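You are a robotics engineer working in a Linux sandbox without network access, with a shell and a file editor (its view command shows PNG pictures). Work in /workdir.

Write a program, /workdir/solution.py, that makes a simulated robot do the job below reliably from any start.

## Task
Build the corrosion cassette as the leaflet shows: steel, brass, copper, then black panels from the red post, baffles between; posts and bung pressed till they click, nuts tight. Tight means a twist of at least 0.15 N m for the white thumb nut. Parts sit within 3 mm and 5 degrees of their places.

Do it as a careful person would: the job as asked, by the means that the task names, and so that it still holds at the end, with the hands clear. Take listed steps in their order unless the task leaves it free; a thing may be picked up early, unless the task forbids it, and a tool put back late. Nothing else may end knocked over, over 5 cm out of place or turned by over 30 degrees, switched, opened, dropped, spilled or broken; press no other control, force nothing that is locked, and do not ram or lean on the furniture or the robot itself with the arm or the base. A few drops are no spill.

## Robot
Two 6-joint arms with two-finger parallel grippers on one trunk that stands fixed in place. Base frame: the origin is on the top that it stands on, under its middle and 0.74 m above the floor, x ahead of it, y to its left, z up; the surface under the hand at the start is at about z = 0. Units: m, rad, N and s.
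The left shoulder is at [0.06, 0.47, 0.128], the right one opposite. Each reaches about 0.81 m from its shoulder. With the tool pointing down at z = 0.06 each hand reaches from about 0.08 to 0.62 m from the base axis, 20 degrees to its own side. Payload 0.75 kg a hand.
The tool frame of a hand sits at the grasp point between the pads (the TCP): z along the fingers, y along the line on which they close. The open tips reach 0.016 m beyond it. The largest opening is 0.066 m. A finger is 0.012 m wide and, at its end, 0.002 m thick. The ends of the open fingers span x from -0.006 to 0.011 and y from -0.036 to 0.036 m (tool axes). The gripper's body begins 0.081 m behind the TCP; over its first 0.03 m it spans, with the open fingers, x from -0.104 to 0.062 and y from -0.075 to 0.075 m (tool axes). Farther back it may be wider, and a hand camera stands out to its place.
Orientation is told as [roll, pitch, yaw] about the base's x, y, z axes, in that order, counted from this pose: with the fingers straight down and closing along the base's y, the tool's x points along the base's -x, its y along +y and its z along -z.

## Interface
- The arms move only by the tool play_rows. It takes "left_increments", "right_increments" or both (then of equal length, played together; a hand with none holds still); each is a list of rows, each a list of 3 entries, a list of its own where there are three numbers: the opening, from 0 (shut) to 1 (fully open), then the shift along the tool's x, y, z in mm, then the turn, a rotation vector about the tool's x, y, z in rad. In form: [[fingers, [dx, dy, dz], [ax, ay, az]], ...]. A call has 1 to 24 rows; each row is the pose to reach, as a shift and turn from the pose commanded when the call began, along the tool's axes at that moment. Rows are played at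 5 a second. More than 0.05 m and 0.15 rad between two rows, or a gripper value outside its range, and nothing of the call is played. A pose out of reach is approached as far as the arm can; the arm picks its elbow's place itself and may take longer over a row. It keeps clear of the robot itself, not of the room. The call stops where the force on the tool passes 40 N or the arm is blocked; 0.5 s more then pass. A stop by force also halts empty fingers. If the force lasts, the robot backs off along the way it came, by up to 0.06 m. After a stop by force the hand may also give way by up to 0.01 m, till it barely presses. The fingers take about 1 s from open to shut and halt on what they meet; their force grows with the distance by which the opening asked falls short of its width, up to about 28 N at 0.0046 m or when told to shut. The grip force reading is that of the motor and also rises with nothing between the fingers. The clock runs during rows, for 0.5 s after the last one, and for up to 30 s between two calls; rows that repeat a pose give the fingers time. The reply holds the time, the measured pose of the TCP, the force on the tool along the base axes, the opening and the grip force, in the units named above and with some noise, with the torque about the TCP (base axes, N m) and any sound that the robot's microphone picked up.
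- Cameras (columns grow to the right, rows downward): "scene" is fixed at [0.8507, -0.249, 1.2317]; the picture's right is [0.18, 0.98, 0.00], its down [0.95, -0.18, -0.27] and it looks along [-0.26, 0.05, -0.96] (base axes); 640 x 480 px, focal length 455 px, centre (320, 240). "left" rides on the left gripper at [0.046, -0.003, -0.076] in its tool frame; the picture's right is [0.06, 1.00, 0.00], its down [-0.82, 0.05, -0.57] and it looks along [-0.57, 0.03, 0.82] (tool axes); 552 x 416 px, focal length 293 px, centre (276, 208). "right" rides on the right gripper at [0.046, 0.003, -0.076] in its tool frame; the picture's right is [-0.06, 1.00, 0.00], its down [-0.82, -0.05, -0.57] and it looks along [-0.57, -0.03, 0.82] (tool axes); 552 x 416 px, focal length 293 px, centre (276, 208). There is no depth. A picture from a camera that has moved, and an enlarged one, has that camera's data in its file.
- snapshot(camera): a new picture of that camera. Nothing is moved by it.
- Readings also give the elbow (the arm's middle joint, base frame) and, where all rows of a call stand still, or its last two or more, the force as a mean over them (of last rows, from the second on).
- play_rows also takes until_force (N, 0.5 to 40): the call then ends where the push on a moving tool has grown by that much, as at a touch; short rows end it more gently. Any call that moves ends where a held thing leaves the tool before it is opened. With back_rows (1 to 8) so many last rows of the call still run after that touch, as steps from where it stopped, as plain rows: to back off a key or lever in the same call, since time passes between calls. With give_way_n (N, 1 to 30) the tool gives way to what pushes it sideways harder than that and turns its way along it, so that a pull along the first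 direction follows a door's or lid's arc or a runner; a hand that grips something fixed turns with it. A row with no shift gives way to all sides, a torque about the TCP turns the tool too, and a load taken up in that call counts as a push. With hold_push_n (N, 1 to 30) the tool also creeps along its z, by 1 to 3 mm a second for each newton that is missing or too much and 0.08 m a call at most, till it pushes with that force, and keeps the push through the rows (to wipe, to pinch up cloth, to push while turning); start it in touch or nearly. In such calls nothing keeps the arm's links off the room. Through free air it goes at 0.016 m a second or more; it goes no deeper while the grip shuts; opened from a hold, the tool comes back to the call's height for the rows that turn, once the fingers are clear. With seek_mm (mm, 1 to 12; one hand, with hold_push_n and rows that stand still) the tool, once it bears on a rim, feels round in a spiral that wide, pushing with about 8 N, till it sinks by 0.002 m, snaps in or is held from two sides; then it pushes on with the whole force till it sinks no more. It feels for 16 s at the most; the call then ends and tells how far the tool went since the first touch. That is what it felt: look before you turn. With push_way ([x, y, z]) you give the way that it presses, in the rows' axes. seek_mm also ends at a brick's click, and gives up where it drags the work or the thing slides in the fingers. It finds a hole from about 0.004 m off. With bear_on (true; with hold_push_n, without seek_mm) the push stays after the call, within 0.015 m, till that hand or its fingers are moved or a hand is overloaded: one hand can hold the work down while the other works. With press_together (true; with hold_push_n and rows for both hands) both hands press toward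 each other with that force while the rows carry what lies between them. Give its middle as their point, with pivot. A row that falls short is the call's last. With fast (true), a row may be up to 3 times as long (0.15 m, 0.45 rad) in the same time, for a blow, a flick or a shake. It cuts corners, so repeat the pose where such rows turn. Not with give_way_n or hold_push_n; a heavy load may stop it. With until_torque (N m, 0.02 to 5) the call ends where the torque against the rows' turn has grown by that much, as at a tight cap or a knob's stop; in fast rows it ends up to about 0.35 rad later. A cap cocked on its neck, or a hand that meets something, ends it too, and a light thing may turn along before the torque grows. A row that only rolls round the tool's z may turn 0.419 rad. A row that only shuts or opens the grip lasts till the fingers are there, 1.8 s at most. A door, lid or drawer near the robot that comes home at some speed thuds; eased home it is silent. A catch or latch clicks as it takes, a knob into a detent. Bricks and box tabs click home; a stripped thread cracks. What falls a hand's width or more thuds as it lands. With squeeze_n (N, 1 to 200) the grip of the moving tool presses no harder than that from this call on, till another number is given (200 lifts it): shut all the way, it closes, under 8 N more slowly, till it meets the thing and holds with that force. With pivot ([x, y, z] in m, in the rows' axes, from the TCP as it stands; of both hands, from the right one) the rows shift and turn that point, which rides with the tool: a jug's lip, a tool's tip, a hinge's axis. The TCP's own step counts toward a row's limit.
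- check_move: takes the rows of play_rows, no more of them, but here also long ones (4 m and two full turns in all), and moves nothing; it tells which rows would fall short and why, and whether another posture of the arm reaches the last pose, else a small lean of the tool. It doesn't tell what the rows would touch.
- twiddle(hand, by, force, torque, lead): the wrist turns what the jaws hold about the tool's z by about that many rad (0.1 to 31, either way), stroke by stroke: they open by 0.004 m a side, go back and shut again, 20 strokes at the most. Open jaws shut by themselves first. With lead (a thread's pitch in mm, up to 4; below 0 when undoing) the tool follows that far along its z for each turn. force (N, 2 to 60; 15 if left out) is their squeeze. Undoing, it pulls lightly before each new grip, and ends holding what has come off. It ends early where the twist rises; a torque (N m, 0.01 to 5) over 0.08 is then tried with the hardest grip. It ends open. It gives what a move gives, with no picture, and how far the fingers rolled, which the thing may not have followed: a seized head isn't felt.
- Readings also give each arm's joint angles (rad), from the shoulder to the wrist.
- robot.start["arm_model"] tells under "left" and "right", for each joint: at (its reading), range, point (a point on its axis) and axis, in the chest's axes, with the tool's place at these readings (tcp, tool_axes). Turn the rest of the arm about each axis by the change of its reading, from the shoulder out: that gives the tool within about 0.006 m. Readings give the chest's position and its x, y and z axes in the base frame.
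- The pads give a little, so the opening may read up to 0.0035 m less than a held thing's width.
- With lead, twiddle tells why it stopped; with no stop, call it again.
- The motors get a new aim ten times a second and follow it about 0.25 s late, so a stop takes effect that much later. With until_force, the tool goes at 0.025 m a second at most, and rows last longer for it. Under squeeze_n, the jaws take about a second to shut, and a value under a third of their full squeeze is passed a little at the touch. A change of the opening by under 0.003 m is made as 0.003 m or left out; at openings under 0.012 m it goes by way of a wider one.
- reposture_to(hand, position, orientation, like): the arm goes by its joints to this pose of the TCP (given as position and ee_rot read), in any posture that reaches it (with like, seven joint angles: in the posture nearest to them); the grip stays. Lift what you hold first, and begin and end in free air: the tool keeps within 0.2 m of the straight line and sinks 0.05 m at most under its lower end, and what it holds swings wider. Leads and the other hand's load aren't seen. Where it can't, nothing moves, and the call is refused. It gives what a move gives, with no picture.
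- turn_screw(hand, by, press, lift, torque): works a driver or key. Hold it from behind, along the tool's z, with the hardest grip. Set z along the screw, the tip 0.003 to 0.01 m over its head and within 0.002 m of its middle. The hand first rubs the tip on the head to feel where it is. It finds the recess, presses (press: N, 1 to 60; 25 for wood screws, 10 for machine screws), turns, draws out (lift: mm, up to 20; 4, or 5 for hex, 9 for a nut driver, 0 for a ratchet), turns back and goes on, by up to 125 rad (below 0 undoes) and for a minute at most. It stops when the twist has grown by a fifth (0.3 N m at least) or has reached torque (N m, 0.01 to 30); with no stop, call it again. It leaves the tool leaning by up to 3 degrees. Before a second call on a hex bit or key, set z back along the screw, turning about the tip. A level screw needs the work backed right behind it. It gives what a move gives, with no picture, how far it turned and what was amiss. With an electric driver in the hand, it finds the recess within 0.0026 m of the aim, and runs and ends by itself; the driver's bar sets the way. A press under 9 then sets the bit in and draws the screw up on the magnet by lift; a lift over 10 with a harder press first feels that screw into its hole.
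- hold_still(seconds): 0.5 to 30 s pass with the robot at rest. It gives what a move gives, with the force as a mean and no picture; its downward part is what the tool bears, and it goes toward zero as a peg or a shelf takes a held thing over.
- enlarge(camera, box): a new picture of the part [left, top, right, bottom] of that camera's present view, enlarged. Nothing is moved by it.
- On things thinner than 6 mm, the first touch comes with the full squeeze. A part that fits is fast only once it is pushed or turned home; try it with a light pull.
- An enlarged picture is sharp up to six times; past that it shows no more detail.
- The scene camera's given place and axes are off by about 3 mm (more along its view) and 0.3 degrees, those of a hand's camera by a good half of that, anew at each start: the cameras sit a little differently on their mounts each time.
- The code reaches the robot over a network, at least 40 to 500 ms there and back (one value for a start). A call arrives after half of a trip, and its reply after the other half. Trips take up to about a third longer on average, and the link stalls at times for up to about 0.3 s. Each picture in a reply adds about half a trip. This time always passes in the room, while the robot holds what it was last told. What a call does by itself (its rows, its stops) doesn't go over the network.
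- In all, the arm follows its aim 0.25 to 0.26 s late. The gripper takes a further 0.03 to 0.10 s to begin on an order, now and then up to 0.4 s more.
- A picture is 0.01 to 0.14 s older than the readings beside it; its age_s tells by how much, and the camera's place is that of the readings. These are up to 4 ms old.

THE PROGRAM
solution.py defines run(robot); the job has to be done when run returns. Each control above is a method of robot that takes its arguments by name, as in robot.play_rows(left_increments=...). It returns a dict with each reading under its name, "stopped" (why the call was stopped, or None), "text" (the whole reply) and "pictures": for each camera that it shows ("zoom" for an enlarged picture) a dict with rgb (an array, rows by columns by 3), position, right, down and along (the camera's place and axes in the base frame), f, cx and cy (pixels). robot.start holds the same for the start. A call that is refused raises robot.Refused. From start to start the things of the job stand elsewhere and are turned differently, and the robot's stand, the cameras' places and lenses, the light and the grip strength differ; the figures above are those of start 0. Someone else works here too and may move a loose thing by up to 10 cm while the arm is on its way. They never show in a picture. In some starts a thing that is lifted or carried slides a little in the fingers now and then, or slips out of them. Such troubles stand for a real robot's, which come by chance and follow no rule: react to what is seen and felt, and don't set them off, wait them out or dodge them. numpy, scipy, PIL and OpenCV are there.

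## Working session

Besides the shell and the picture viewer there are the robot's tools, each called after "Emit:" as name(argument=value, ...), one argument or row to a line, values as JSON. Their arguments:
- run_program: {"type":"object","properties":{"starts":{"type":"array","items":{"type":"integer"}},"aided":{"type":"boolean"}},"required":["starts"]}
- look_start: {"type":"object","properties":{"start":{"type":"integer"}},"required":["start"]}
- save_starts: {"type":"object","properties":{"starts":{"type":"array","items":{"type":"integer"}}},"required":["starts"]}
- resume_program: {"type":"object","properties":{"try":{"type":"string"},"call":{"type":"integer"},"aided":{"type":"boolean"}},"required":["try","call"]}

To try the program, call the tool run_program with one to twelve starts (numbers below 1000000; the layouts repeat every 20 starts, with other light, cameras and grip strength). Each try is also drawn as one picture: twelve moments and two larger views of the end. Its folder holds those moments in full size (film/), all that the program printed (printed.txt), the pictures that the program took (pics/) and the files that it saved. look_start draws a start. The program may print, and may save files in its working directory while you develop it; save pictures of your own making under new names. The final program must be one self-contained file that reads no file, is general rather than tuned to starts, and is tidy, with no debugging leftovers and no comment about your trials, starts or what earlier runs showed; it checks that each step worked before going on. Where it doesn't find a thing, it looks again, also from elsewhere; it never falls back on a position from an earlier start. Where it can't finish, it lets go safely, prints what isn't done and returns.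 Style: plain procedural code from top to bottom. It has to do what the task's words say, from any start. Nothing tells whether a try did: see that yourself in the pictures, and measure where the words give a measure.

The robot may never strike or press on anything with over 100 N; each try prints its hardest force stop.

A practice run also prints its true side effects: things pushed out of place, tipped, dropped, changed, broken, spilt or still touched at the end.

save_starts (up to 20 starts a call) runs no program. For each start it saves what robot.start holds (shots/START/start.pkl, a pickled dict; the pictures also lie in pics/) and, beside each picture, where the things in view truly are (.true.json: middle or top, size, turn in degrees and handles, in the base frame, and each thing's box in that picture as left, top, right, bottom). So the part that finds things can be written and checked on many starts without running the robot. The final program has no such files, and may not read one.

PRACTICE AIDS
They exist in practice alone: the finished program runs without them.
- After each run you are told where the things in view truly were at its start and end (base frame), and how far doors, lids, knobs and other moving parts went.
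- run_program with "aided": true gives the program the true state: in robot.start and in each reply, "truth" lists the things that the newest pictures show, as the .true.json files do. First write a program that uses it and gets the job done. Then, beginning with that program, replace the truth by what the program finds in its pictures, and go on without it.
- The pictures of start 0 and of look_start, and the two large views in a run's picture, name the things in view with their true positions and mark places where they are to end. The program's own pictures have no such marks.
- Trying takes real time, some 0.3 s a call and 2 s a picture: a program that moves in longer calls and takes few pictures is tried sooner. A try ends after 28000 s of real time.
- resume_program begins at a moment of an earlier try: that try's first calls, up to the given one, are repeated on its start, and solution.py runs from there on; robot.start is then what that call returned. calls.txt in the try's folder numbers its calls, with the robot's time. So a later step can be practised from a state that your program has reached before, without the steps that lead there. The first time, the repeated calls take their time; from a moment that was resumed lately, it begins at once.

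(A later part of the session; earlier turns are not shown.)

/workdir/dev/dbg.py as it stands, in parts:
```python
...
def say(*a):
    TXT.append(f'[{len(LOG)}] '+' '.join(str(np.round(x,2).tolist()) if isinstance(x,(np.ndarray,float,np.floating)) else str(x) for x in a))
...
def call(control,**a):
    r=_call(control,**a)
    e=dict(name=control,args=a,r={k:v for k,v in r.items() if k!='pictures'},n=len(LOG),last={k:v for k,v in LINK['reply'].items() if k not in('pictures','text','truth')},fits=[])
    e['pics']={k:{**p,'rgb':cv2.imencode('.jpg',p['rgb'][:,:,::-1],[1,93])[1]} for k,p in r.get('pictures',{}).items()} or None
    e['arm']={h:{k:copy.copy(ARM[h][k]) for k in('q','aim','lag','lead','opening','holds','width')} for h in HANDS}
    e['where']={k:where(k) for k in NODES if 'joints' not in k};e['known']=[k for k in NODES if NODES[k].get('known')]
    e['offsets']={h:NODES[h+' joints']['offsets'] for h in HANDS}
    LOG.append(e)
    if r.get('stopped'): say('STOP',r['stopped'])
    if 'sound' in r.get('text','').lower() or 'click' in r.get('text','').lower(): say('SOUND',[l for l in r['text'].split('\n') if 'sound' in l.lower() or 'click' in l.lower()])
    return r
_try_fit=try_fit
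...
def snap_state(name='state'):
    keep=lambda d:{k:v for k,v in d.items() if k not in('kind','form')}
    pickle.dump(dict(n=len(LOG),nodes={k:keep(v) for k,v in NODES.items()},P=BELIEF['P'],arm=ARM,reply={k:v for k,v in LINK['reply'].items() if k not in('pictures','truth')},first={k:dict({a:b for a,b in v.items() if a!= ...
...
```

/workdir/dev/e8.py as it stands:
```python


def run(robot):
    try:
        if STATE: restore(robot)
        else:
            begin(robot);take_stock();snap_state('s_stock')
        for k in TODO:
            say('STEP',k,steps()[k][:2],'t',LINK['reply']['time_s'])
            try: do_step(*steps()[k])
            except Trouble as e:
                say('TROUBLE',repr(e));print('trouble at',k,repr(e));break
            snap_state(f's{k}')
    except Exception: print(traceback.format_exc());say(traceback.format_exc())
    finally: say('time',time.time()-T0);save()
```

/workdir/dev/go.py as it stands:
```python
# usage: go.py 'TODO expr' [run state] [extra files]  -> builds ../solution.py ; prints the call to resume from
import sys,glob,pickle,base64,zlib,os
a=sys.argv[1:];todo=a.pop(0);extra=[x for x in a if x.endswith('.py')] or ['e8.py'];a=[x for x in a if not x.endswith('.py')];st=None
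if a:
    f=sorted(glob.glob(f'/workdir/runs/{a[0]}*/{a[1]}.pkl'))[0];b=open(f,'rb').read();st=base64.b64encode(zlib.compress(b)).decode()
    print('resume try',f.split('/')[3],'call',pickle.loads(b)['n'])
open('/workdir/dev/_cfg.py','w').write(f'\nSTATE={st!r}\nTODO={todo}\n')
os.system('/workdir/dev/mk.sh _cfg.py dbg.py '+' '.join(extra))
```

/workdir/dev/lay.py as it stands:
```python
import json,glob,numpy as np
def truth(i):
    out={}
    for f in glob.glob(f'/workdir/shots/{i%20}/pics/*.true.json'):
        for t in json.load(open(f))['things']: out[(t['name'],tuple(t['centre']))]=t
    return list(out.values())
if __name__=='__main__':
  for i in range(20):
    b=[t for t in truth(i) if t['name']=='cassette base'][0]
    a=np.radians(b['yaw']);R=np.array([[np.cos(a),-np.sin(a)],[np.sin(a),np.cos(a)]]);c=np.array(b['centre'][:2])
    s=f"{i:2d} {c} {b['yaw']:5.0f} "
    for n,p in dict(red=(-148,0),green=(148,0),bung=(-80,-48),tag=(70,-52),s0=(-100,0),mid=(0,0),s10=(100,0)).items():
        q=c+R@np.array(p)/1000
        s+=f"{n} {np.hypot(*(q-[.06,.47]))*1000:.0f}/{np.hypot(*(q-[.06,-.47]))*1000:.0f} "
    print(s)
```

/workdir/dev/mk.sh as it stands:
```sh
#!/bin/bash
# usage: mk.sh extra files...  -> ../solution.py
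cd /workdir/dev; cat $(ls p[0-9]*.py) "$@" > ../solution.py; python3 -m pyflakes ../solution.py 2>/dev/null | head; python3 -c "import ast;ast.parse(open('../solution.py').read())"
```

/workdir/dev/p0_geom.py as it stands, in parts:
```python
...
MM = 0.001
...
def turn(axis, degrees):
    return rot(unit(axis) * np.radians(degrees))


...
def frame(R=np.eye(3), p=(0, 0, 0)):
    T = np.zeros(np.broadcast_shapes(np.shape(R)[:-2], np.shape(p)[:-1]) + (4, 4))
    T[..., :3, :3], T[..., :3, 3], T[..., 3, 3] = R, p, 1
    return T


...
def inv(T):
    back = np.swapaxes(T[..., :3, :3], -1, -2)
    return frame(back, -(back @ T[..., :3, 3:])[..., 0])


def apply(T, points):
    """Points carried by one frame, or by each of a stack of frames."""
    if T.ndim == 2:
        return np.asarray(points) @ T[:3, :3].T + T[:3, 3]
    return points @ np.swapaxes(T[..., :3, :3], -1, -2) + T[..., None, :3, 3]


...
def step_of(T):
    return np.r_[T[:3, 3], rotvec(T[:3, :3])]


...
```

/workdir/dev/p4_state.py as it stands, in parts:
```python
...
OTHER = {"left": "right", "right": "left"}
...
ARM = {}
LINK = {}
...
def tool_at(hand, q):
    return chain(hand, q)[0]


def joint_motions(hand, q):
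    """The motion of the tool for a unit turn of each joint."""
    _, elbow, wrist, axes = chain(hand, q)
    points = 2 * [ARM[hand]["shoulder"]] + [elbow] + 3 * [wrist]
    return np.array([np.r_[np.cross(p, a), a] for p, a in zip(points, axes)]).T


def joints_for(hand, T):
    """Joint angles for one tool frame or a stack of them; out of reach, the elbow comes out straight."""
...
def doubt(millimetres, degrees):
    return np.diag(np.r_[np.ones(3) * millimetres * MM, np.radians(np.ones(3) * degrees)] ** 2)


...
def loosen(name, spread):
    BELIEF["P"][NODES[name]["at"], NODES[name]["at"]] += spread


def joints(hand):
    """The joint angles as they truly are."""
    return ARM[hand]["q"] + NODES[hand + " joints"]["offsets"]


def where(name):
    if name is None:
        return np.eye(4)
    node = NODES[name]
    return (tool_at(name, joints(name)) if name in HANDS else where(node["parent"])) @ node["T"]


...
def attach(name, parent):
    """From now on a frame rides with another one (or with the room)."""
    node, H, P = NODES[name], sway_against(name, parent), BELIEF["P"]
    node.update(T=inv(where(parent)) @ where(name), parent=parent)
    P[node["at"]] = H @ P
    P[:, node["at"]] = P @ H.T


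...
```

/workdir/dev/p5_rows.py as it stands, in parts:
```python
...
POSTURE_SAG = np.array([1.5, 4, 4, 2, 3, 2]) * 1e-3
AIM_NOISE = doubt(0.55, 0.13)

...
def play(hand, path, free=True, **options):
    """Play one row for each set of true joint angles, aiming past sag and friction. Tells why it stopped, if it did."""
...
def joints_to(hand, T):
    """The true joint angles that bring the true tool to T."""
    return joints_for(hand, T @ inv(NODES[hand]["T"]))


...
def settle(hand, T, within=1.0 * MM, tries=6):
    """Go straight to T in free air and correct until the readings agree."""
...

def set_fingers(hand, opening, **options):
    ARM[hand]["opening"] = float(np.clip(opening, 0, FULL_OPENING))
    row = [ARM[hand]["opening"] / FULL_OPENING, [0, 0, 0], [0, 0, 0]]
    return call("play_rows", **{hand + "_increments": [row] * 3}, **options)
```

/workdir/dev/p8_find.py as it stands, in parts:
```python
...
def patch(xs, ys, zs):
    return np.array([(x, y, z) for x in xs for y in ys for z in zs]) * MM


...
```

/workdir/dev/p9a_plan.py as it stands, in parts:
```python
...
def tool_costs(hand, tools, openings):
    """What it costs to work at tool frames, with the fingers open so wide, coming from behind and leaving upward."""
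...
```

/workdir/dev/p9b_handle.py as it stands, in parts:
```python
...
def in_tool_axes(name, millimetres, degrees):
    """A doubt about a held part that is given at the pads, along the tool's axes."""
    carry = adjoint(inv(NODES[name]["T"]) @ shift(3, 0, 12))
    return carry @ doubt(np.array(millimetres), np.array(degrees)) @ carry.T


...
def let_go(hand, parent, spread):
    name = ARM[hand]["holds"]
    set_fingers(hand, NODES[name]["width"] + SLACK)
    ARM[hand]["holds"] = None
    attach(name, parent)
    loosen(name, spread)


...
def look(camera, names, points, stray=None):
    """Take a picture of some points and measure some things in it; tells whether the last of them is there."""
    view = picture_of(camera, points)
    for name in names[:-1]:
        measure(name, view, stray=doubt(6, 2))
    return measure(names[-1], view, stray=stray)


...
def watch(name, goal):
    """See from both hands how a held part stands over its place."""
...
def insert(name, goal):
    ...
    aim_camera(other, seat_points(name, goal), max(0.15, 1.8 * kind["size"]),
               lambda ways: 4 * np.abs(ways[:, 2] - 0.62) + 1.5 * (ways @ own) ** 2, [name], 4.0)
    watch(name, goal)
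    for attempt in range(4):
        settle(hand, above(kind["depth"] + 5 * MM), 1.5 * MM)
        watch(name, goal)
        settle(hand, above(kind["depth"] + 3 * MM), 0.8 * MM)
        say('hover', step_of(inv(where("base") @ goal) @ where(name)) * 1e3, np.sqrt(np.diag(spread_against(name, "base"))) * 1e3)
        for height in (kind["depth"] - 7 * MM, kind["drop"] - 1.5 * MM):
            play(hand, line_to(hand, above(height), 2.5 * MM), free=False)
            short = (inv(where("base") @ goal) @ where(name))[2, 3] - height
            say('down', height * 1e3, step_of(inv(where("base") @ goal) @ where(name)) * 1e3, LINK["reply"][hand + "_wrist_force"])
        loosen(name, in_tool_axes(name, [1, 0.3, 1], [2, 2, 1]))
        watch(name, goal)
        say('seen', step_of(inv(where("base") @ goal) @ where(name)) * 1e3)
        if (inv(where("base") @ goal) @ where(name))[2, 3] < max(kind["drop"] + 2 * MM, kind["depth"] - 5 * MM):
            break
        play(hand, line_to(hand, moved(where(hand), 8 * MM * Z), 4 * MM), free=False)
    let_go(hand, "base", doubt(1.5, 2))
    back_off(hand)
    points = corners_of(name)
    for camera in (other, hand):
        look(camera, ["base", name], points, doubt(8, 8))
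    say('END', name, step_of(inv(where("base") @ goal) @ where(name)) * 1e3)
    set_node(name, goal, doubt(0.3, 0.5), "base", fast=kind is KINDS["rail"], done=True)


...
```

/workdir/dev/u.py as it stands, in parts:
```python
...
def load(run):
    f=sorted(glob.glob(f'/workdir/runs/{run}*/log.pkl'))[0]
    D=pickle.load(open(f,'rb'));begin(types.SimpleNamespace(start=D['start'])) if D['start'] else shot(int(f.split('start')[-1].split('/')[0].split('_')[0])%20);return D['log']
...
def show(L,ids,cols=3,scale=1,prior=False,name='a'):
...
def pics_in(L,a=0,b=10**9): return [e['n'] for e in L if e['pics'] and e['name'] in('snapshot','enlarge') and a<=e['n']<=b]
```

```bash
cd /workdir/dev; cat > t19.py <<'E'
exec(open('/workdir/dev/u.py').read())
L=load('013')
def st(e,e2,h):
    q=e['arm'][h]['q'];T=tool_at(h,q);r=e['last']
    F=np.array(r[h+'_wrist_force']);M=np.array(r[h+'_wrist_torque'])
    return joint_motions(h,q).T@np.r_[F,M+np.cross(T[:3,3],F)],joints_for(h,e2['arm'][h]['aim'])-q
for k in (76,77,78,81,82,83,85,86,87,114,115,116,145,146):
    h='left' if 100<k<120 else 'right'
    if L[k]['name']!='play_rows':continue
    tau,d=st(L[k],L[k+1],h);print(k,tau,d*1e3)
print(L[78]['r']['text'])
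E
python3 t19.py; grep -E "STEP|END|hover|seen|STOP|SOUND|shut|False" ../runs/014_start9/log.txt | cut -c1-110 | awk '{printf "%s | ", $0; if ($2=="END") print ""}' | sed 's/\] \[[0-9., ]*\]//g' | cut -c1-520
```

```text
76 [-1.64 -0.56 -2.63  0.49 -1.67  0.05] [ -3.4  -27.86   1.79   6.58  -5.01   0.41]
77 [-1.33 -5.24 -3.99  0.72 -0.64 -0.09] [-1.76 -4.18 -1.02  4.3  -5.45 -5.35]
78 [-0.31 -8.   -1.39  0.5   2.04  0.05] [  2.63   8.26  -0.33  -0.9  -17.19  -9.04]
81 [-0.49  1.83  0.73 -0.25 -0.57  0.08] [ -0.73 -44.83 -20.36  -0.2    7.73  -0.71]
82 [-0.18  1.14  0.95 -0.2  -0.04  0.1 ] [ -3.34 -42.95 -12.24   5.78  -0.92  -5.9 ]
85 [-0.14 -1.35 -0.66  0.07  0.15 -0.07] [ -0.03 -13.21  -0.41   9.82  -2.81  -2.12]
86 [-0.38 -2.03 -1.59  0.22 -0.12 -0.1 ] [ -1.19 -10.12  -1.56  10.59  -2.39  -0.93]
87 [-0.5  -4.2  -2.06  0.36  0.09 -0.08] [-3.23 -8.56 -0.82  7.01 -4.43 -1.49]
114 [-0.81  2.31  3.    0.5   1.2  -0.03] [ -0.17 -24.16 -12.1   -6.82  -1.37   4.46]
115 [-0.09 -2.25 -1.6  -0.25 -0.14  0.08] [ 0.36 -7.68 -6.68 -3.17  2.82 -5.46]
116 [-0.87 -1.49  1.13  0.08  1.59  0.11] [  0.2   -7.32  -4.8  -10.6   -4.89   6.57]
145 [ 0.49 -2.33 -1.9  -0.19 -0.36 -0.06] [ -2.08 -10.79   2.01  -0.84  -7.11  -0.31]
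146 [ 0.34 -3.48 -2.76 -0.01 -0.49  0.04] [  0.23 -12.49   6.66  -4.7  -10.57   0.37]
time_s: 160.2
left_position: [0.4929, 0.0718, 0.1473]
left_ee_rot: [0.375, -0.057, -1.932]
left_wrist_force: [-4.4, 5.7, -0.3]
left_wrist_torque: [-0.02, 0.1, 0.01]
left_width: 0.0659
left_grasp_force: 0.1
left_joint angles: [0.777, 0.592, 0.0, 1.016, -0.11, 1.169, -1.121]
left_elbow: [0.2141, 0.318, 0.3439]
right_position: [0.5053, -0.0514, 0.0411]
right_ee_rot: [0.005, 0.787, -1.587]
right_wrist_force: [-11.1, -10.9, 15.7]
right_wrist_torque: [-0.2, -0.02, -0.1]
right_width: 0.0134
right_grasp_force: 33.2
right_joint angles: [0.56, 0.752, 0.0, 1.244, 0.89, 0.867, 1.642]
right_elbow: [0.271, -0.338, 0.3061]
right joints allow a turn about the tool's z of: [1.396, -4.712]
chest position: [-0.0002, -0.0, 0.1281]
chest axes: [[1.0, 0.0, 0.0002], [0.0, 1.0, 0.0], [-0.0002, 0.0, 1.0]]
[180] STEP 5 ('white', 'panel') t 317.3 | [187] shut right panel 2 3.0 1.8 32.5 [2.1, 0.56, 1.08] | [201] hover [0.65, 0.11, 16.66, 0.19, -3.66, 1.82 | [205] seen [0.5, -0.13, 0.13, 0.35, -2.68, -0.09] | [209] END panel 2 [0.42, -0.22, 0.04, -0.06, 1.39, -1.02] | 
[209] STEP 6 ('brass', 'panel') t 360.6 | [215] shut right panel 11 3.0 2.1 32.9 [1.28, -0.12, 0.09] | [232] hover [-0.2, -0.03, 16.73, 0.16, 1.18, 1.0 | [236] seen [-0.1, -0.99, -0.94, -6.93, 1.04, 0.5] | [240] END panel 11 [-0.23, -1.0, -0.65, 1.33, 1.81, -2.26] | 
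[240] STEP 7 ('brass', 'panel') t 406.5 | [249] shut right panel 1 3.0 2.1 33.2 [-0.77, -0.64, 0.46] | [260] hover [-0.03, -0.61, 16.73, -1.04, -1.24, 1.07 | [264] seen [-0.39, -0.05, -0.24, -2.55, -2.71, 2.56] | [268] END panel 1 [-0.19, -0.15, -0.36, -1.49, -5.47, 3.59] | 
[268] STEP 8 ('white', 'panel') t 453.9 | [276] shut right panel 4 3.0 1.8 33.6 [-0.94, -0.11, -0.24] | [291] hover [-0.5, -0.51, 16.92, -0.46, -0.02, -1.32 | [295] seen [0.28, -0.02, 0.44, -0.7, -1.34, 5.05] | [299] END panel 4 [0.28, -0.05, -0.1, 0.0, -1.25, 4.3] | 
[299] STEP 9 ('copper', 'panel') t 505.8 | [304] shut right panel 7 3.0 2.1 33.4 [1.11, -0.31, -1.09] | [320] hover [0.19, -0.04, 16.88, -2.01, -3.43, 0.43 | [324] seen [0.06, -0.22, -0.34, -1.39, 0.07, -3.78] | [328] END panel 7 [0.07, -0.29, -0.43, 0.51, -0.1, -2.3] | 
[328] STEP 10 ('copper', 'panel') t 550.7 | [335] shut right panel 8 3.0 2.1 33.3 [1.11, 0.03, 0.04] | [346] shut left panel 8 3.0 2.1 33.1 [0.51, 0.14, -0.27] | [360] hover [-0.49, -0.0, 17.09, -1.6, 1.12, 2.69 | [364] seen [1.04, 0.45, -0.45, -2.1, -2.14, 0.92] | [367]   fit right base False 0.71 298 [-2.8, -1.1, -0.7] [0.2, -0.6, 0.5] | [368] END panel 8 [-0.06, 0.31, -0.89, -2.95, 11.37, 2.34] | 
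[368] STEP 11 ('white', 'panel') t 620.6 | [374] shut right panel 0 3.0 1.8 32.9 [-0.62, 0.09, -0.03] | [389] shut left panel 0 3.0 1.8 33.0 [-0.01, -0.51, 0.5] | [401] hover [-0.2, -0.26, 16.93, 0.78, -0.63, -1.32 | [405] seen [0.17, -0.28, -1.38, 1.09, 4.44, -1.8] | [409] END panel 0 [-0.22, 0.24, -0.28, 6.18, -1.44, -5.17] | 
[409] STEP 12 ('black', 'panel') t 686.2 | [414] shut right panel 5 3.0 1.8 32.0 [1.35, 0.21, 0.07] | [426] shut left panel 5 3.0 1.8 32.9 [-0.82, -1.0, -0.06] | [442] hover [0.4, 0.14, 16.63, 0.23, 0.54, 1.43 | [446] seen [1.54, 1.12, -0.09, 8.42, -3.9, -1.64] | [450] END panel 5 [0.12, 1.17, -0.47, -0.43, 2.76, 0.4] | 
[450] STEP 13 ('black', 'panel') t 766.5 | [457] shut right panel 10 3.0 1.8 33.1 [-0.14, -0.59, -0.05] | [470] shut left panel 10 3.0 1.8 33.0 [-0.15, -1.43, 0.1] | [485] hover [0.3, -0.59, 17.11, -2.33, -1.46, -3.58 | [489] seen [0.53, 1.5, -0.45, 12.21, -1.31, -6.19] | [493] END panel 10 [-0.5, 0.97, -0.42, -0.49, 5.55, -1.31] | 
```

```bash
cd /workdir/dev; python3 - <<'E'
from lay import truth
for i in range(20):
    print(i,[(t['name'][:9],t['yaw']) for t in truth(i) if any(k in t['name'] for k in('post','keeper','bung','nut'))])
print(set(t['name'] for i in range(20) for t in truth(i)))
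print([t for t in truth(0) if 'post' in t['name'] or 'nut' in t['name']])
E
```

```text
0 [('keeper ba', 180.0), ('red post', 90.0), ('white thu', 90.0)]
1 [('keeper ba', -180.0)]
2 [('keeper ba', 180.0)]
3 [('keeper ba', 179.0)]
4 [('keeper ba', 180.0)]
5 [('keeper ba', 180.0)]
6 [('keeper ba', 180.0)]
7 [('keeper ba', -179.0)]
8 [('keeper ba', 180.0)]
9 [('keeper ba', 180.0)]
10 [('keeper ba', -178.0)]
11 [('keeper ba', 180.0)]
12 [('keeper ba', 180.0)]
13 [('keeper ba', -178.0)]
14 [('keeper ba', -179.0)]
15 [('keeper ba', 180.0)]
16 [('keeper ba', 180.0)]
17 [('keeper ba', 180.0)]
18 [('keeper ba', 180.0)]
19 [('keeper ba', 180.0)]
{'white thumb nut', 'white baffle', 'red post', 'steel panel', 'slotted rail', 'copper panel', 'purple lot tag', 'cassette base', 'keeper bar', 'brass panel', 'anodised panel'}
[{'name': 'red post', 'centre': [0.395, 0.372, 0.061], 'size': [0.018, 0.018, 0.108], 'yaw': 90.0, 'tilt': 0, 'foot_top_z': [0.007, 0.115], 'box': [507, 160, 552, 195]}, {'name': 'white thumb nut', 'centre': [0.522, 0.372, 0.017], 'size': [0.028, 0.027, 0.021], 'yaw': 90.0, 'tilt': 0, 'foot_top_z': [0.006, 0.027], 'box': [461, 249, 479, 268]}]
```

```bash
cd /workdir/dev
python3 - <<'E'
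s=open('p5_rows.py').read()
s=s.replace('AIM_NOISE =','STIFFNESS = np.array([43, 265, 227, 10, 37, 10.4])\nAIM_NOISE =')
s=s.replace('def set_fingers(','''def lean_for(hand, point, force, torque=np.zeros(3)):
    """By how much each soft joint must be aimed past its place to bear on a point with a force and a torque."""
    return joint_motions(hand, joints(hand)).T @ np.r_[force, torque + np.cross(point, force)] / STIFFNESS


def set_fingers(''')
open('p5_rows.py','w').write(s)
s=open('p9b_handle.py').read()
s=s.replace('''    let_go(hand, "base", doubt(1.5, 2))
''','''    HOOK(hand, name, goal)
    let_go(hand, "base", doubt(1.5, 2))
''')
s=s.replace('''kind["drop"] - 1.5 * MM):''','''kind["drop"] - 1.5 * MM)[:1 if name[:3] in 'nut' else 2]:''')
s=s.replace('''kind["depth"] - 5 * MM):
            break''','''kind["depth"] - 5 * MM) or name[:3] in 'nut':
            break''')
open('p9b_handle.py','w').write(s)
E
cat > x1.py <<'E'


def rel(name,goal): return step_of(inv(where("base") @ goal) @ where(name)) * 1e3
def HOOK(hand,name,goal):
    if 'post' in name or 'bung' in name:
        for F in (6,12,18,25,32):
            q=joints(hand);d=lean_for(hand,where(name)[:3,3],-F*Z)
            st=play(hand,q+np.outer([.3,.6,.85,1,1,1,1,1],d),free=False)
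            say('push',F,d*1e3,rel(name,goal),LINK['reply'][hand+'_wrist_force'],[l for l in LINK['reply']['text'].split('\n') if not l.startswith(('left','right','chest','time'))])
            if st: break
        play(hand,[joints(hand)]*3,free=False)
        loosen(name, in_tool_axes(name, [1, 0.3, 1], [2, 2, 1]))
        watch(name, goal);say('after',rel(name,goal))
E
python3 go.py '[14,15,16]' 014 s13 x1.py e8.py; tail -1 ../runs/014_start9/calls.txt
```

```text
resume try 014_start9 call 493
493 849.4 s enlarge
```

Emit:
resume_program(
  try="014_start9",
  call=493,
)

```text
start 9: the program ran to its end; ended at 934 s after 49 calls; force stops 0; side effects: none; picture: runs/015_start9/film.png
truly, at the start (base frame, m): cassette base middle [0.483, -0.016, 0.016], turned 90.0 degrees; slotted rail middle [0.515, 0.232, 0.017], turned 180.0 degrees; slotted rail middle [0.515, 0.274, 0.017], turned 180.0 degrees; steel panel middle [0.55, -0.279, 0.036], turned 90.0 degrees; steel panel middle [0.625, -0.321, 0.036], turned 90.0 degrees; white baffle middle [0.475, -0.363, 0.036], turned 90.0 degrees; brass panel middle [0.625, -0.237, 0.036], turned 90.0 degrees; brass panel middle [0.475, -0.321, 0.036], turned 90.0 degrees; white baffle middle [0.55, -0.363, 0.036], turned 90.0 degrees; copper panel middle [0.625, -0.363, 0.036], turned 90.0 degrees; copper panel middle [0.55, -0.237, 0.036], turned 90.0 degrees; white baffle middle [0.475, -0.279, 0.036], turned 90.0 degrees; anodised panel middle [0.625, -0.279, 0.036], turned 90.0 degrees; anodised panel middle [0.55, -0.321, 0.036], turned 90.0 degrees; keeper bar middle [0.516, 0.32, 0.02], turned 180.0 degrees; purple lot tag middle [0.398, -0.27, 0.027], turned 90.0 degrees
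truly, at the end (base frame, m): cassette base middle [0.482, -0.016, 0.016], turned 90.0 degrees; slotted rail middle [0.458, -0.016, 0.029], turned 90.0 degrees; slotted rail middle [0.507, -0.016, 0.029], turned -90.0 degrees; steel panel middle [0.483, -0.116, 0.056], turned 90.0 degrees; steel panel middle [0.483, -0.096, 0.056], turned 90.0 degrees; white baffle middle [0.482, 0.044, 0.056], turned 90.0 degrees; brass panel middle [0.483, -0.056, 0.056], turned 90.0 degrees; brass panel middle [0.483, -0.036, 0.056], turned 90.0 degrees; white baffle middle [0.483, -0.016, 0.056], turned 90.0 degrees; copper panel middle [0.483, 0.024, 0.056], turned -90.0 degrees; copper panel middle [0.483, 0.004, 0.056], turned 90.0 degrees; white baffle middle [0.483, -0.076, 0.056], turned 90.0 degrees; anodised panel middle [0.483, 0.084, 0.056], turned -90.0 degrees; anodised panel middle [0.483, 0.064, 0.056], turned -90.0 degrees; keeper bar middle [0.516, 0.32, 0.02], turned 180.0 degrees; red post middle [0.483, -0.164, 0.059], turned -88.0 degrees
trouble at 14 Lost('red post')
```

```bash
cd /workdir/runs/015_start9; cut -c1-200 log.txt | grep -v "fit .* \(rack\|board\)"; cd ../../dev; python3 - <<'E'
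exec(open('/workdir/dev/u.py').read())
L=load('015');ids=pics_in(L,494);print(ids)
show(L,ids[-9:],3,.6)
E
```

```text
[494] STEP 14 ('red', 'post') t 850.5
[494] PLAN red post 5.53 left
[497]   fit left red post True 0.99 219 [0.3, -0.1, 0.2] [0.4, -0.4, -0.0]
[501] shut left red post 18.0 16.5 32.7 [-0.24, 0.53, -0.42]
[503]   fit left red post True 0.98 259 [0.6, 1.6, -0.2] [1.9, -0.8, 0.6]
[503] PLAN red post 3.57 hand over
[506]   fit left red post True 0.96 265 [-1.3, -1.9, -1.0] [-0.1, 0.2, 0.4]
[508]   fit right red post True 0.95 130 [-1.0, -1.7, -0.3] [-1.1, 0.2, -0.1]
[512] shut right red post 18.0 16.4 33.8 [-1.3, 0.21, -0.77]
[515]   fit right red post True 0.94 107 [0.1, 0.7, -0.6] [0.2, 0.0, -0.0]
[515] PLAN red post 0.0 insert
[519]   fit left base True 0.93 350 [-1.0, -1.3, -1.5] [0.3, -0.2, -0.2]
[519]   fit left red post True 0.95 186 [-1.1, -1.1, 0.7] [0.4, 0.8, -0.2]
[520]   fit right base True 0.95 350 [-1.3, 0.0, -1.2] [0.3, 0.6, -0.1]
[520]   fit right red post True 0.98 102 [0.9, -0.9, 0.1] [-1.0, -0.4, 0.2]
[523]   fit left base True 0.98 350 [0.3, 0.3, 0.3] [0.1, -0.2, 0.0]
[523]   fit left red post True 0.91 209 [-0.3, 0.1, 0.0] [0.2, 0.3, -0.2]
[524]   fit right base True 0.96 350 [-0.7, -0.5, -0.6] [-0.0, 0.3, 0.1]
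[524]   fit right red post True 1.0 106 [-0.1, -0.2, -0.3] [-0.3, -0.1, 0.0]
[530] hover [-1.36, 0.68, 16.92, -0.93, 4.73, 1.92] [0.36, 0.35, 0.36, 2.44, 2.4, 13.1]
[531] down 6.0 [-0.62, 0.25, 5.4, 3.07, -0.06, 0.01] [-2.2, -2.0, 3.0]
[532] down -1.5 [-1.13, -0.64, 0.96, 0.34, 0.35, -1.14] [1.6, 1.3, 8.6]
[533]   fit left base True 0.97 350 [0.0, 0.3, 0.2] [-0.0, -0.1, -0.0]
[533]   fit left red post True 0.91 194 [0.3, 1.1, -0.2] [1.4, -0.7, 0.0]
[534]   fit right base True 0.97 350 [-0.7, 0.0, -1.0] [-0.0, 0.4, 0.1]
[534]   fit right red post True 0.99 116 [0.2, -0.5, 0.2] [-0.3, -0.3, 0.2]
[534] seen [-0.52, 0.02, 1.0, 21.74, -15.08, 0.04]
[535] push 6 [0.0, 11.71, 9.49, -28.71, 11.98, -0.24] [-0.05, 0.69, 0.27, 34.33, -9.48, 9.42] [-0.1, 0.5, 10.2] []
[536] push 12 [0.0, 23.4, 18.95, -54.41, 24.25, -0.12] [0.48, 3.61, -0.7, 55.98, -4.21, 20.12] [1.9, 3.5, 10.9] ['heard: snap']
[537] push 18 [0.0, 34.98, 28.31, -74.44, 36.66, 0.55] [0.03, 5.14, -1.0, 80.46, 7.26, 28.41] [7.1, 7.4, 18.2] []
[538] push 25 [0.0, 48.58, 39.31, -88.92, 52.51, 2.22] [-0.74, 7.76, -1.38, 119.16, 28.66, 48.04] [11.9, 10.7, 22.2] []
[539] STOP stopped in row 7 (right hand): the held thing left the tool; the commanded pose is now the measured one
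[539] push 32 [0.0, 62.16, 50.3, -84.93, 69.77, 5.96] [26.37, 44.57, -49.3, 258.88, -81.48, 91.51] [-5.6, -2.6, 0.1] ['stopped in row 7 (right hand): the held thing left the tool; the commanded pose i
[541]   fit left base True 0.86 350 [-0.1, 0.6, 0.6] [-0.0, -0.2, -0.2]
[541]   fit left red post False 0.62 90 [-8.9, -17.3, -7.1] [-10.2, 4.9, 0.3]
[542]   fit right base True 0.75 350 [-1.1, 0.1, -0.9] [-0.2, 0.3, -0.4]
[542]   fit right red post False 0.21 47 [19.6, 36.2, 0.7] [26.0, -14.6, 0.1]
[542] TROUBLE Lost('red post')
[542] time 768.19
[496, 502, 505, 507, 514, 518, 519, 522, 523, 532, 533, 540, 541]
```

View /workdir/pics/a.png

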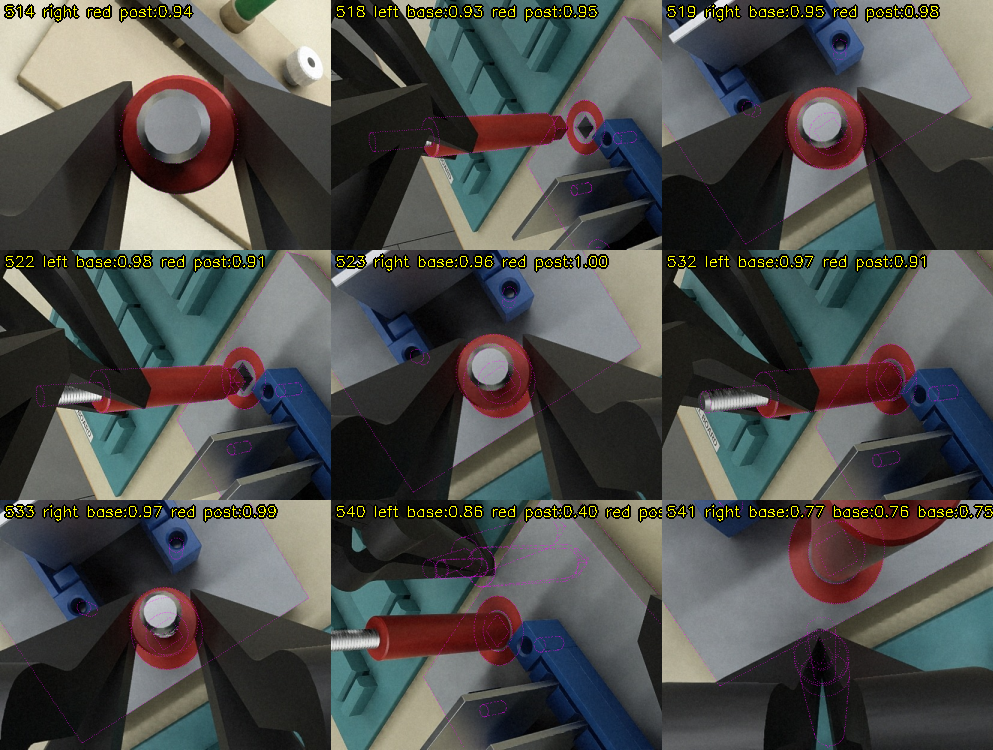

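```bash
cd /workdir/dev; cat > t19.py <<'E'
exec(open('/workdir/dev/u.py').read())
L=load(sys.argv[1]);h=sys.argv[2]
def st(e,e2,h):
    q=e['arm'][h]['q'];T=tool_at(h,q);r=e['last']
    F=np.array(r[h+'_wrist_force']);M=np.array(r[h+'_wrist_torque'])
    return joint_motions(h,q).T@np.r_[F,M+np.cross(T[:3,3],F)],joints_for(h,e2['arm'][h]['aim'])-q,q
for k in range(int(sys.argv[3]),int(sys.argv[4])):
    if L[k]['name']!='play_rows':continue
    tau,d,q=st(L[k],L[k+1],h);print(k,tau,d*1e3,np.round(q*1e3).astype(int),L[k]['r'][h+'_width'],L[k]['r'][h+'_wrist_torque'])
E
python3 t19.py 015 right 526 538
```

```text
526 [-0.31  3.54  0.67 -0.07 -0.37  0.07] [ -4.03 -32.48 -14.48   5.99   0.53  -3.18] [ 541  522 1467  359  698 2417] 0.0164 [-0.05, 0.35, 0.08]
527 [ 0.44 -1.74 -1.82  0.19 -0.6  -0.06] [-2.54 -5.73 -6.99 -3.81  5.6   3.54] [ 539  523 1475  370  696 2405] 0.0164 [-0.09, -0.08, 0.0]
528 [ 0.43  2.69  3.63 -0.18  1.45  0.06] [ -0.07 -19.71 -20.73  -3.04   1.57   8.64] [ 539  523 1473  365  700 2405] 0.0164 [0.13, -0.03, -0.05]
529 [ 0.41  1.93  2.85 -0.3   1.46 -0.06] [ -0.13 -18.66 -18.18  -2.33  -3.51   8.93] [ 536  522 1470  365  698 2406] 0.0164 [-0.22, 0.26, 0.13]
530 [-0.05 -1.17  0.06 -0.01  0.54 -0.02] [ 1.85 -8.93 -0.27  7.56 -6.33 -4.8 ] [ 539  540 1482  372  674 2398] 0.0164 [-0.09, 0.25, 0.12]
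531 [ 0.2  -4.05 -3.22  0.3  -0.5  -0.04] [ -0.17  -6.12   5.83   8.86 -12.72  -9.77] [ 539  548 1487  381  660 2390] 0.0164 [-0.31, 0.39, 0.14]
534 [ 0.03 -5.7  -4.12  0.75 -1.21  0.19] [ -4.68   5.16   7.26 -12.09  13.04  -3.22] [ 544  548 1486  363  661 2394] 0.0164 [0.4, -0.24, -0.21]
535 [ 0.5  -6.38 -5.54  1.21 -1.97  0.39] [ -4.31  17.59  17.66 -25.57  20.03  -9.54] [ 548  547 1484  334  668 2404] 0.0165 [0.64, -0.3, -0.39]
536 [  0.55 -10.38 -10.08   1.75  -3.62   0.51] [ -9.62  28.38  30.15 -34.82  36.95 -18.81] [ 558  548 1480  293  670 2426] 0.0168 [0.78, -0.12, -0.39]
537 [  0.51 -12.83 -13.42   1.83  -5.16   0.51] [-14.47  42.54  41.4  -29.95  52.47 -19.13] [ 573  547 1476  233  673 2450] 0.0174 [0.89, -0.16, -0.35]
```

```bash
cd /workdir/dev; python3 - <<'E'
exec(open('/workdir/dev/u.py').read())
L=load('015');print({k:v for k,v in L[535]['r'].items() if not k.startswith(('left','right','chest')) and k!='text'});print(L[538]['r']['stopped'])
for run in('013','014','015'):
    for e in load(run):
        if 'r' in e and 'heard' in e['r']['text']: print(run,e['n'],[l for l in e['r']['text'].split('\n') if 'heard' in l])
E
python3 - <<'E'
s=open('/workdir/dev/p5_rows.py').read()
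s=s.replace('[43, 265, 227, 10, 37, 10.4]','[60, 240, 280, 38, 100, 24]')
open('/workdir/dev/p5_rows.py','w').write(s)
s=open('/workdir/dev/dbg.py').read()
s=s.replace("""    if 'sound' in r.get('text','').lower() or 'click' in r.get('text','').lower(): say('SOUND',[l for l in r['text'].split('\\n') if 'sound' in l.lower() or 'click' in l.lower()])""","""    if 'heard' in r.get('text',''): say('SOUND',[l for l in r['text'].split('\\n') if 'heard' in l])""")
open('/workdir/dev/dbg.py','w').write(s)
E
cat > x1.py <<'E'


def rel(name,goal): return step_of(inv(where("base") @ goal) @ where(name)) * 1e3
def HOOK(hand,name,goal):
    if 'post' in name or 'bung' in name:
        q=joints(hand);u=lean_for(hand,where(name)[:3,3],-Z)
        for F in (6,10,14,18,22,26,30,34):
            st=play(hand,q+np.outer([.9,1,1,1,1],F*u),free=False)
            say('push',F,rel(name,goal),LINK['reply'][hand+'_wrist_force'])
            if st or ('heard' in LINK['reply']['text'] and 'green' not in name) or F>25: break
        play(hand,[(joints(hand)+q+F*u)/2]+[joints(hand)]*3,free=False)
        loosen(name, in_tool_axes(name, [1, 0.3, 1], [2, 2, 1]))
        watch(name, goal);say('after',rel(name,goal))
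E
python3 go.py '[14,15,16]' 014 s13 x1.py e8.py
```

```text
{'stopped': None, 'time_s': 925.7, 'heard': 'snap'}
stopped in row 7 (right hand): the held thing left the tool; the commanded pose is now the measured one
015 535 ['heard: snap']
resume try 014_start9 call 493
```

Emit:
resume_program(
  try="014_start9",
  call=493,
)

```text
start 9: the program ran to its end; ended at 1048 s after 119 calls; force stops 0; side effects: none; picture: runs/016_start9/film.png
truly, at the start (base frame, m): cassette base middle [0.483, -0.016, 0.016], turned 90.0 degrees; slotted rail middle [0.515, 0.232, 0.017], turned 180.0 degrees; slotted rail middle [0.515, 0.274, 0.017], turned 180.0 degrees; steel panel middle [0.55, -0.279, 0.036], turned 90.0 degrees; steel panel middle [0.625, -0.321, 0.036], turned 90.0 degrees; white baffle middle [0.475, -0.363, 0.036], turned 90.0 degrees; brass panel middle [0.625, -0.237, 0.036], turned 90.0 degrees; brass panel middle [0.475, -0.321, 0.036], turned 90.0 degrees; white baffle middle [0.55, -0.363, 0.036], turned 90.0 degrees; copper panel middle [0.625, -0.363, 0.036], turned 90.0 degrees; copper panel middle [0.55, -0.237, 0.036], turned 90.0 degrees; white baffle middle [0.475, -0.279, 0.036], turned 90.0 degrees; anodised panel middle [0.625, -0.279, 0.036], turned 90.0 degrees; anodised panel middle [0.55, -0.321, 0.036], turned 90.0 degrees; keeper bar middle [0.516, 0.32, 0.02], turned 180.0 degrees; purple lot tag middle [0.398, -0.27, 0.027], turned 90.0 degrees
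truly, at the end (base frame, m): cassette base middle [0.483, -0.016, 0.016], turned 90.0 degrees; slotted rail middle [0.459, -0.016, 0.029], turned 90.0 degrees; slotted rail middle [0.507, -0.016, 0.029], turned -90.0 degrees; steel panel middle [0.484, -0.115, 0.056], turned 90.0 degrees; steel panel middle [0.484, -0.095, 0.056], turned 90.0 degrees; white baffle middle [0.482, 0.044, 0.056], turned 90.0 degrees; brass panel middle [0.484, -0.055, 0.056], turned 90.0 degrees; brass panel middle [0.483, -0.036, 0.056], turned 90.0 degrees; white baffle middle [0.482, -0.016, 0.056], turned 90.0 degrees; copper panel middle [0.483, 0.024, 0.056], turned -90.0 degrees; copper panel middle [0.483, 0.005, 0.056], turned 90.0 degrees; white baffle middle [0.483, -0.075, 0.056], turned 90.0 degrees; anodised panel middle [0.483, 0.084, 0.056], turned -90.0 degrees; anodised panel middle [0.483, 0.064, 0.056], turned -90.0 degrees; keeper bar middle [0.483, -0.016, 0.093], turned 90.0 degrees; purple lot tag middle [0.398, -0.27, 0.027], turned 90.0 degrees
```

```bash
cd /workdir/runs/016_start9; cut -c1-150 log.txt | grep -v "fit .*True"; tail -1 calls.txt; cd ../../dev; python3 - <<'E'
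exec(open('/workdir/dev/u.py').read())
L=load('016');ids=pics_in(L,494)
show(L,ids[-8:],4,.55)
E
```

```text
[494] STEP 14 ('red', 'post') t 850.5
[494] PLAN red post 5.53 left
[502] shut left red post 18.0 16.5 32.9 [0.03, -0.93, -0.19]
[504] PLAN red post 3.6 hand over
[514] shut right red post 18.0 16.5 33.6 [0.8, 0.37, -1.16]
[517] PLAN red post 0.0 insert
[530] hover [0.52, -0.17, 16.23, -0.54, -2.51, 0.28] [0.33, 0.31, 0.32, 2.33, 2.26, 12.53]
[531] down 6.0 [-0.65, -0.04, 6.11, 2.16, 1.04, -1.26] [1.9, 0.2, 4.8]
[532] down -1.5 [-0.94, -0.65, 1.07, -2.27, 2.42, -2.58] [2.5, 0.4, 9.2]
[534] seen [-0.47, -0.2, 0.39, 11.73, -7.03, -2.3]
[535] push 6 [-0.32, -0.28, 0.12, 10.86, -6.51, 1.32] [-1.4, -1.4, 10.1]
[536] SOUND ['heard: snap']
[536] push 10 [0.51, 1.42, -0.99, 15.78, -11.24, 1.65] [3.8, -0.5, 15.6]
[539] after [-0.02, 0.28, -0.43, -4.92, 5.08, -1.29]
[543] END red post [1.73, -1.33, -0.02, -34.84, -28.1, -1.07]
[543] STEP 15 ('green', 'post') t 935.7
[543] PLAN green post 0.06 left
[548] shut left green post 18.0 16.7 33.3 [-0.31, -0.45, -1.73]
[550] PLAN green post 0.0 insert
[564] hover [-0.31, -0.17, 15.66, -0.02, 1.26, -1.52] [0.35, 0.34, 0.36, 2.96, 2.42, 12.79]
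[565] down 6.0 [0.16, -0.45, 6.99, 2.16, 4.27, -0.98] [1.0, -2.3, 4.1]
[566] down -1.5 [0.21, -0.41, 0.83, 2.85, 5.36, 0.26] [-6.9, 6.0, 3.8]
[568] seen [0.19, -0.21, 0.93, 13.54, 5.64, -3.66]
[569] push 6 [0.29, -0.27, 0.65, 13.63, 3.86, -7.27] [6.4, -6.6, 12.7]
[570] push 10 [0.33, -0.33, 0.54, 15.02, 3.95, -2.1] [3.7, -3.2, 15.8]
[571] SOUND ['heard: snap']
[571] push 14 [-0.22, 1.03, -0.43, 18.85, 5.24, -6.11] [5.1, -4.0, 16.9]
[572] push 18 [-0.17, 0.98, -0.51, 19.31, 4.33, -6.69] [5.4, -3.8, 22.7]
[573] push 22 [-0.2, 1.0, -0.63, 19.89, 4.9, -6.87] [8.3, -6.5, 28.6]
[574] push 26 [-0.05, 0.98, -0.93, 19.55, 4.54, -6.43] [4.3, -2.3, 29.3]
[577] after [0.17, -0.05, -0.23, -2.13, 3.72, -3.11]
[581] END green post [0.09, 0.1, -0.5, -8.39, 4.28, -5.41]
[581] STEP 16 ('grey', 'keeper') t 991.1
[581] PLAN keeper 4.54 left
[588] shut left keeper 20.0 19.2 33.1 [-0.51, 0.23, -0.06]
[590] PLAN keeper 2.36 insert
[604] hover [-0.02, 0.12, 29.62, 2.35, -1.79, 0.67] [0.3, 0.32, 0.59, 13.7, 2.81, 1.54]
[605] down 19.0 [0.81, 0.29, 19.01, -2.3, -2.56, 0.18] [1.7, -0.9, 2.5]
[606] down 2.5 [-0.07, -0.2, 2.18, -2.86, -1.86, 2.96] [-1.5, 1.0, 1.7]
[608] seen [-0.31, -0.21, 2.05, -9.03, -1.2, 2.99]
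[612] END keeper [-0.27, -0.25, 0.08, -11.23, 1.12, 1.33]
[612] time 248.55
612 1047.7 s snapshot
```

View /workdir/pics/a.png

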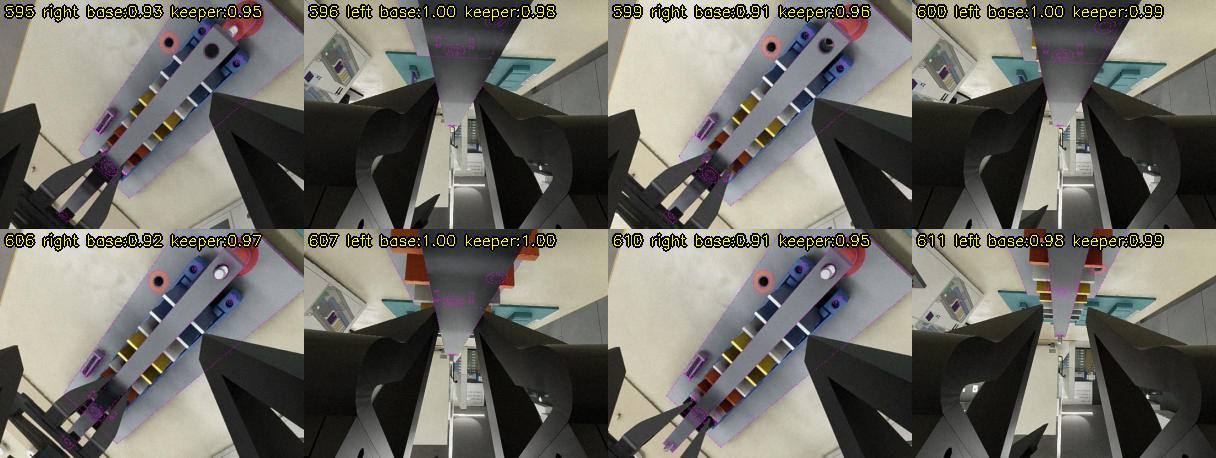

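```bash
cd /workdir/dev
cat > x2.py <<'E'


def rel(name,goal): return step_of(inv(where("base") @ goal) @ where(name)) * 1e3
class Done(Trouble): pass
def HOOK(hand,name,goal):
    S=where('base')@goal
    def peek(tag):
        loosen(name,doubt(np.array([.3,.3,2]),1))
        pts=apply(S,patch((-20,20),(-20,20),(-5,35)))
        look(OTHER[hand],['base',name],pts);say(tag,rel(name,goal))
    snap_state('s_nut')
    G=inv(where(name))@where(hand)
    def tool(phi,h): return S@frame(turn(Z,phi),h*Z)@G
    phis=np.arange(-200,201,10);c=tool_costs(hand,np.array([tool(p,.01) for p in phis]),.036);say('arc',np.c_[phis,c].T)
    lo=hi=20
    q=joints_to(hand,np.array([tool(p,.01) for p in phis]))
    while lo>0 and c[lo-1]<2.5 and np.abs(q[lo-1]-q[lo]).max()<.6 and lo>11: lo-=1
    while hi<40 and c[hi+1]<2.5 and np.abs(q[hi+1]-q[hi]).max()<.6 and hi<29: hi+=1
    a,b=phis[hi],phis[lo];say('range',a,b)
    at=0;h=rel(name,goal)[2]*MM
    def turn_to(p0,p1,h0,h1,**o):
        n=int(abs(p1-p0)/7)+2
        return play(hand,joints_to(hand,np.array([tool(p0+(p1-p0)*min(1,s),h0+(h1-h0)*min(1,s)) for s in np.arange(1,n+2)/n])),**o)
    set_fingers(hand,0,squeeze_n=12)
    total=0
    for k in range(12):
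        st=turn_to(at,b,h-1*MM,h-2.5*MM,free=False);total+=at-b
        r=LINK['reply'];say('stroke',k,total,st,rel(name,goal),r[hand+'_wrist_force'],r[hand+'_wrist_torque'],r[hand+'_width'],r[hand+'_grasp_force'])
        peek('held')
        set_fingers(hand,.036);attach(name,'base');ARM[hand]['holds']=None
        peek('free');h=rel(name,goal)[2]*MM
        turn_to(b,a,h,h);settle(hand,tool(a,h),1*MM,2);at=a
        set_fingers(hand,0,squeeze_n=12);attach(name,hand);ARM[hand]['holds']=name
    raise Done()
E
python3 go.py '[18]' 016 s16 x2.py e8.py
```

```text
resume try 016_start9 call 612
```

Emit:
resume_program(
  try="016_start9",
  call=612,
)

```text
start 9: the program ran to its end; ended at 1213 s after 106 calls; force stops 0; side effects: corr nut is still touched; picture: runs/017_start9/film.png
truly, at the start (base frame, m): cassette base middle [0.483, -0.016, 0.016], turned 90.0 degrees; slotted rail middle [0.515, 0.232, 0.017], turned 180.0 degrees; slotted rail middle [0.515, 0.274, 0.017], turned 180.0 degrees; steel panel middle [0.55, -0.279, 0.036], turned 90.0 degrees; steel panel middle [0.625, -0.321, 0.036], turned 90.0 degrees; white baffle middle [0.475, -0.363, 0.036], turned 90.0 degrees; brass panel middle [0.625, -0.237, 0.036], turned 90.0 degrees; brass panel middle [0.475, -0.321, 0.036], turned 90.0 degrees; white baffle middle [0.55, -0.363, 0.036], turned 90.0 degrees; copper panel middle [0.625, -0.363, 0.036], turned 90.0 degrees; copper panel middle [0.55, -0.237, 0.036], turned 90.0 degrees; white baffle middle [0.475, -0.279, 0.036], turned 90.0 degrees; anodised panel middle [0.625, -0.279, 0.036], turned 90.0 degrees; anodised panel middle [0.55, -0.321, 0.036], turned 90.0 degrees; keeper bar middle [0.516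, 0.32, 0.02], turned 180.0 degrees; purple lot tag middle [0.398, -0.27, 0.027], turned 90.0 degrees
truly, at the end (base frame, m): cassette base middle [0.482, -0.016, 0.016], turned 90.0 degrees; slotted rail middle [0.458, -0.016, 0.029], turned 90.0 degrees; slotted rail middle [0.506, -0.015, 0.029], turned -90.0 degrees; steel panel middle [0.484, -0.115, 0.056], turned 90.0 degrees; steel panel middle [0.483, -0.095, 0.056], turned 90.0 degrees; white baffle middle [0.482, 0.044, 0.056], turned 90.0 degrees; brass panel middle [0.483, -0.055, 0.056], turned 90.0 degrees; brass panel middle [0.483, -0.036, 0.056], turned 90.0 degrees; white baffle middle [0.482, -0.016, 0.056], turned 90.0 degrees; copper panel middle [0.483, 0.025, 0.056], turned -90.0 degrees; copper panel middle [0.482, 0.005, 0.056], turned 90.0 degrees; white baffle middle [0.483, -0.075, 0.056], turned 90.0 degrees; anodised panel middle [0.482, 0.085, 0.056], turned -90.0 degrees; anodised panel middle [0.483, 0.064, 0.056], turned -90.0 degrees; keeper bar middle [0.482, -0.015, 0.093], turned 91.0 degrees; purple lot tag middle [0.398, -0.27, 0.027], turned 90.0 degrees
trouble at 18 Done()
```

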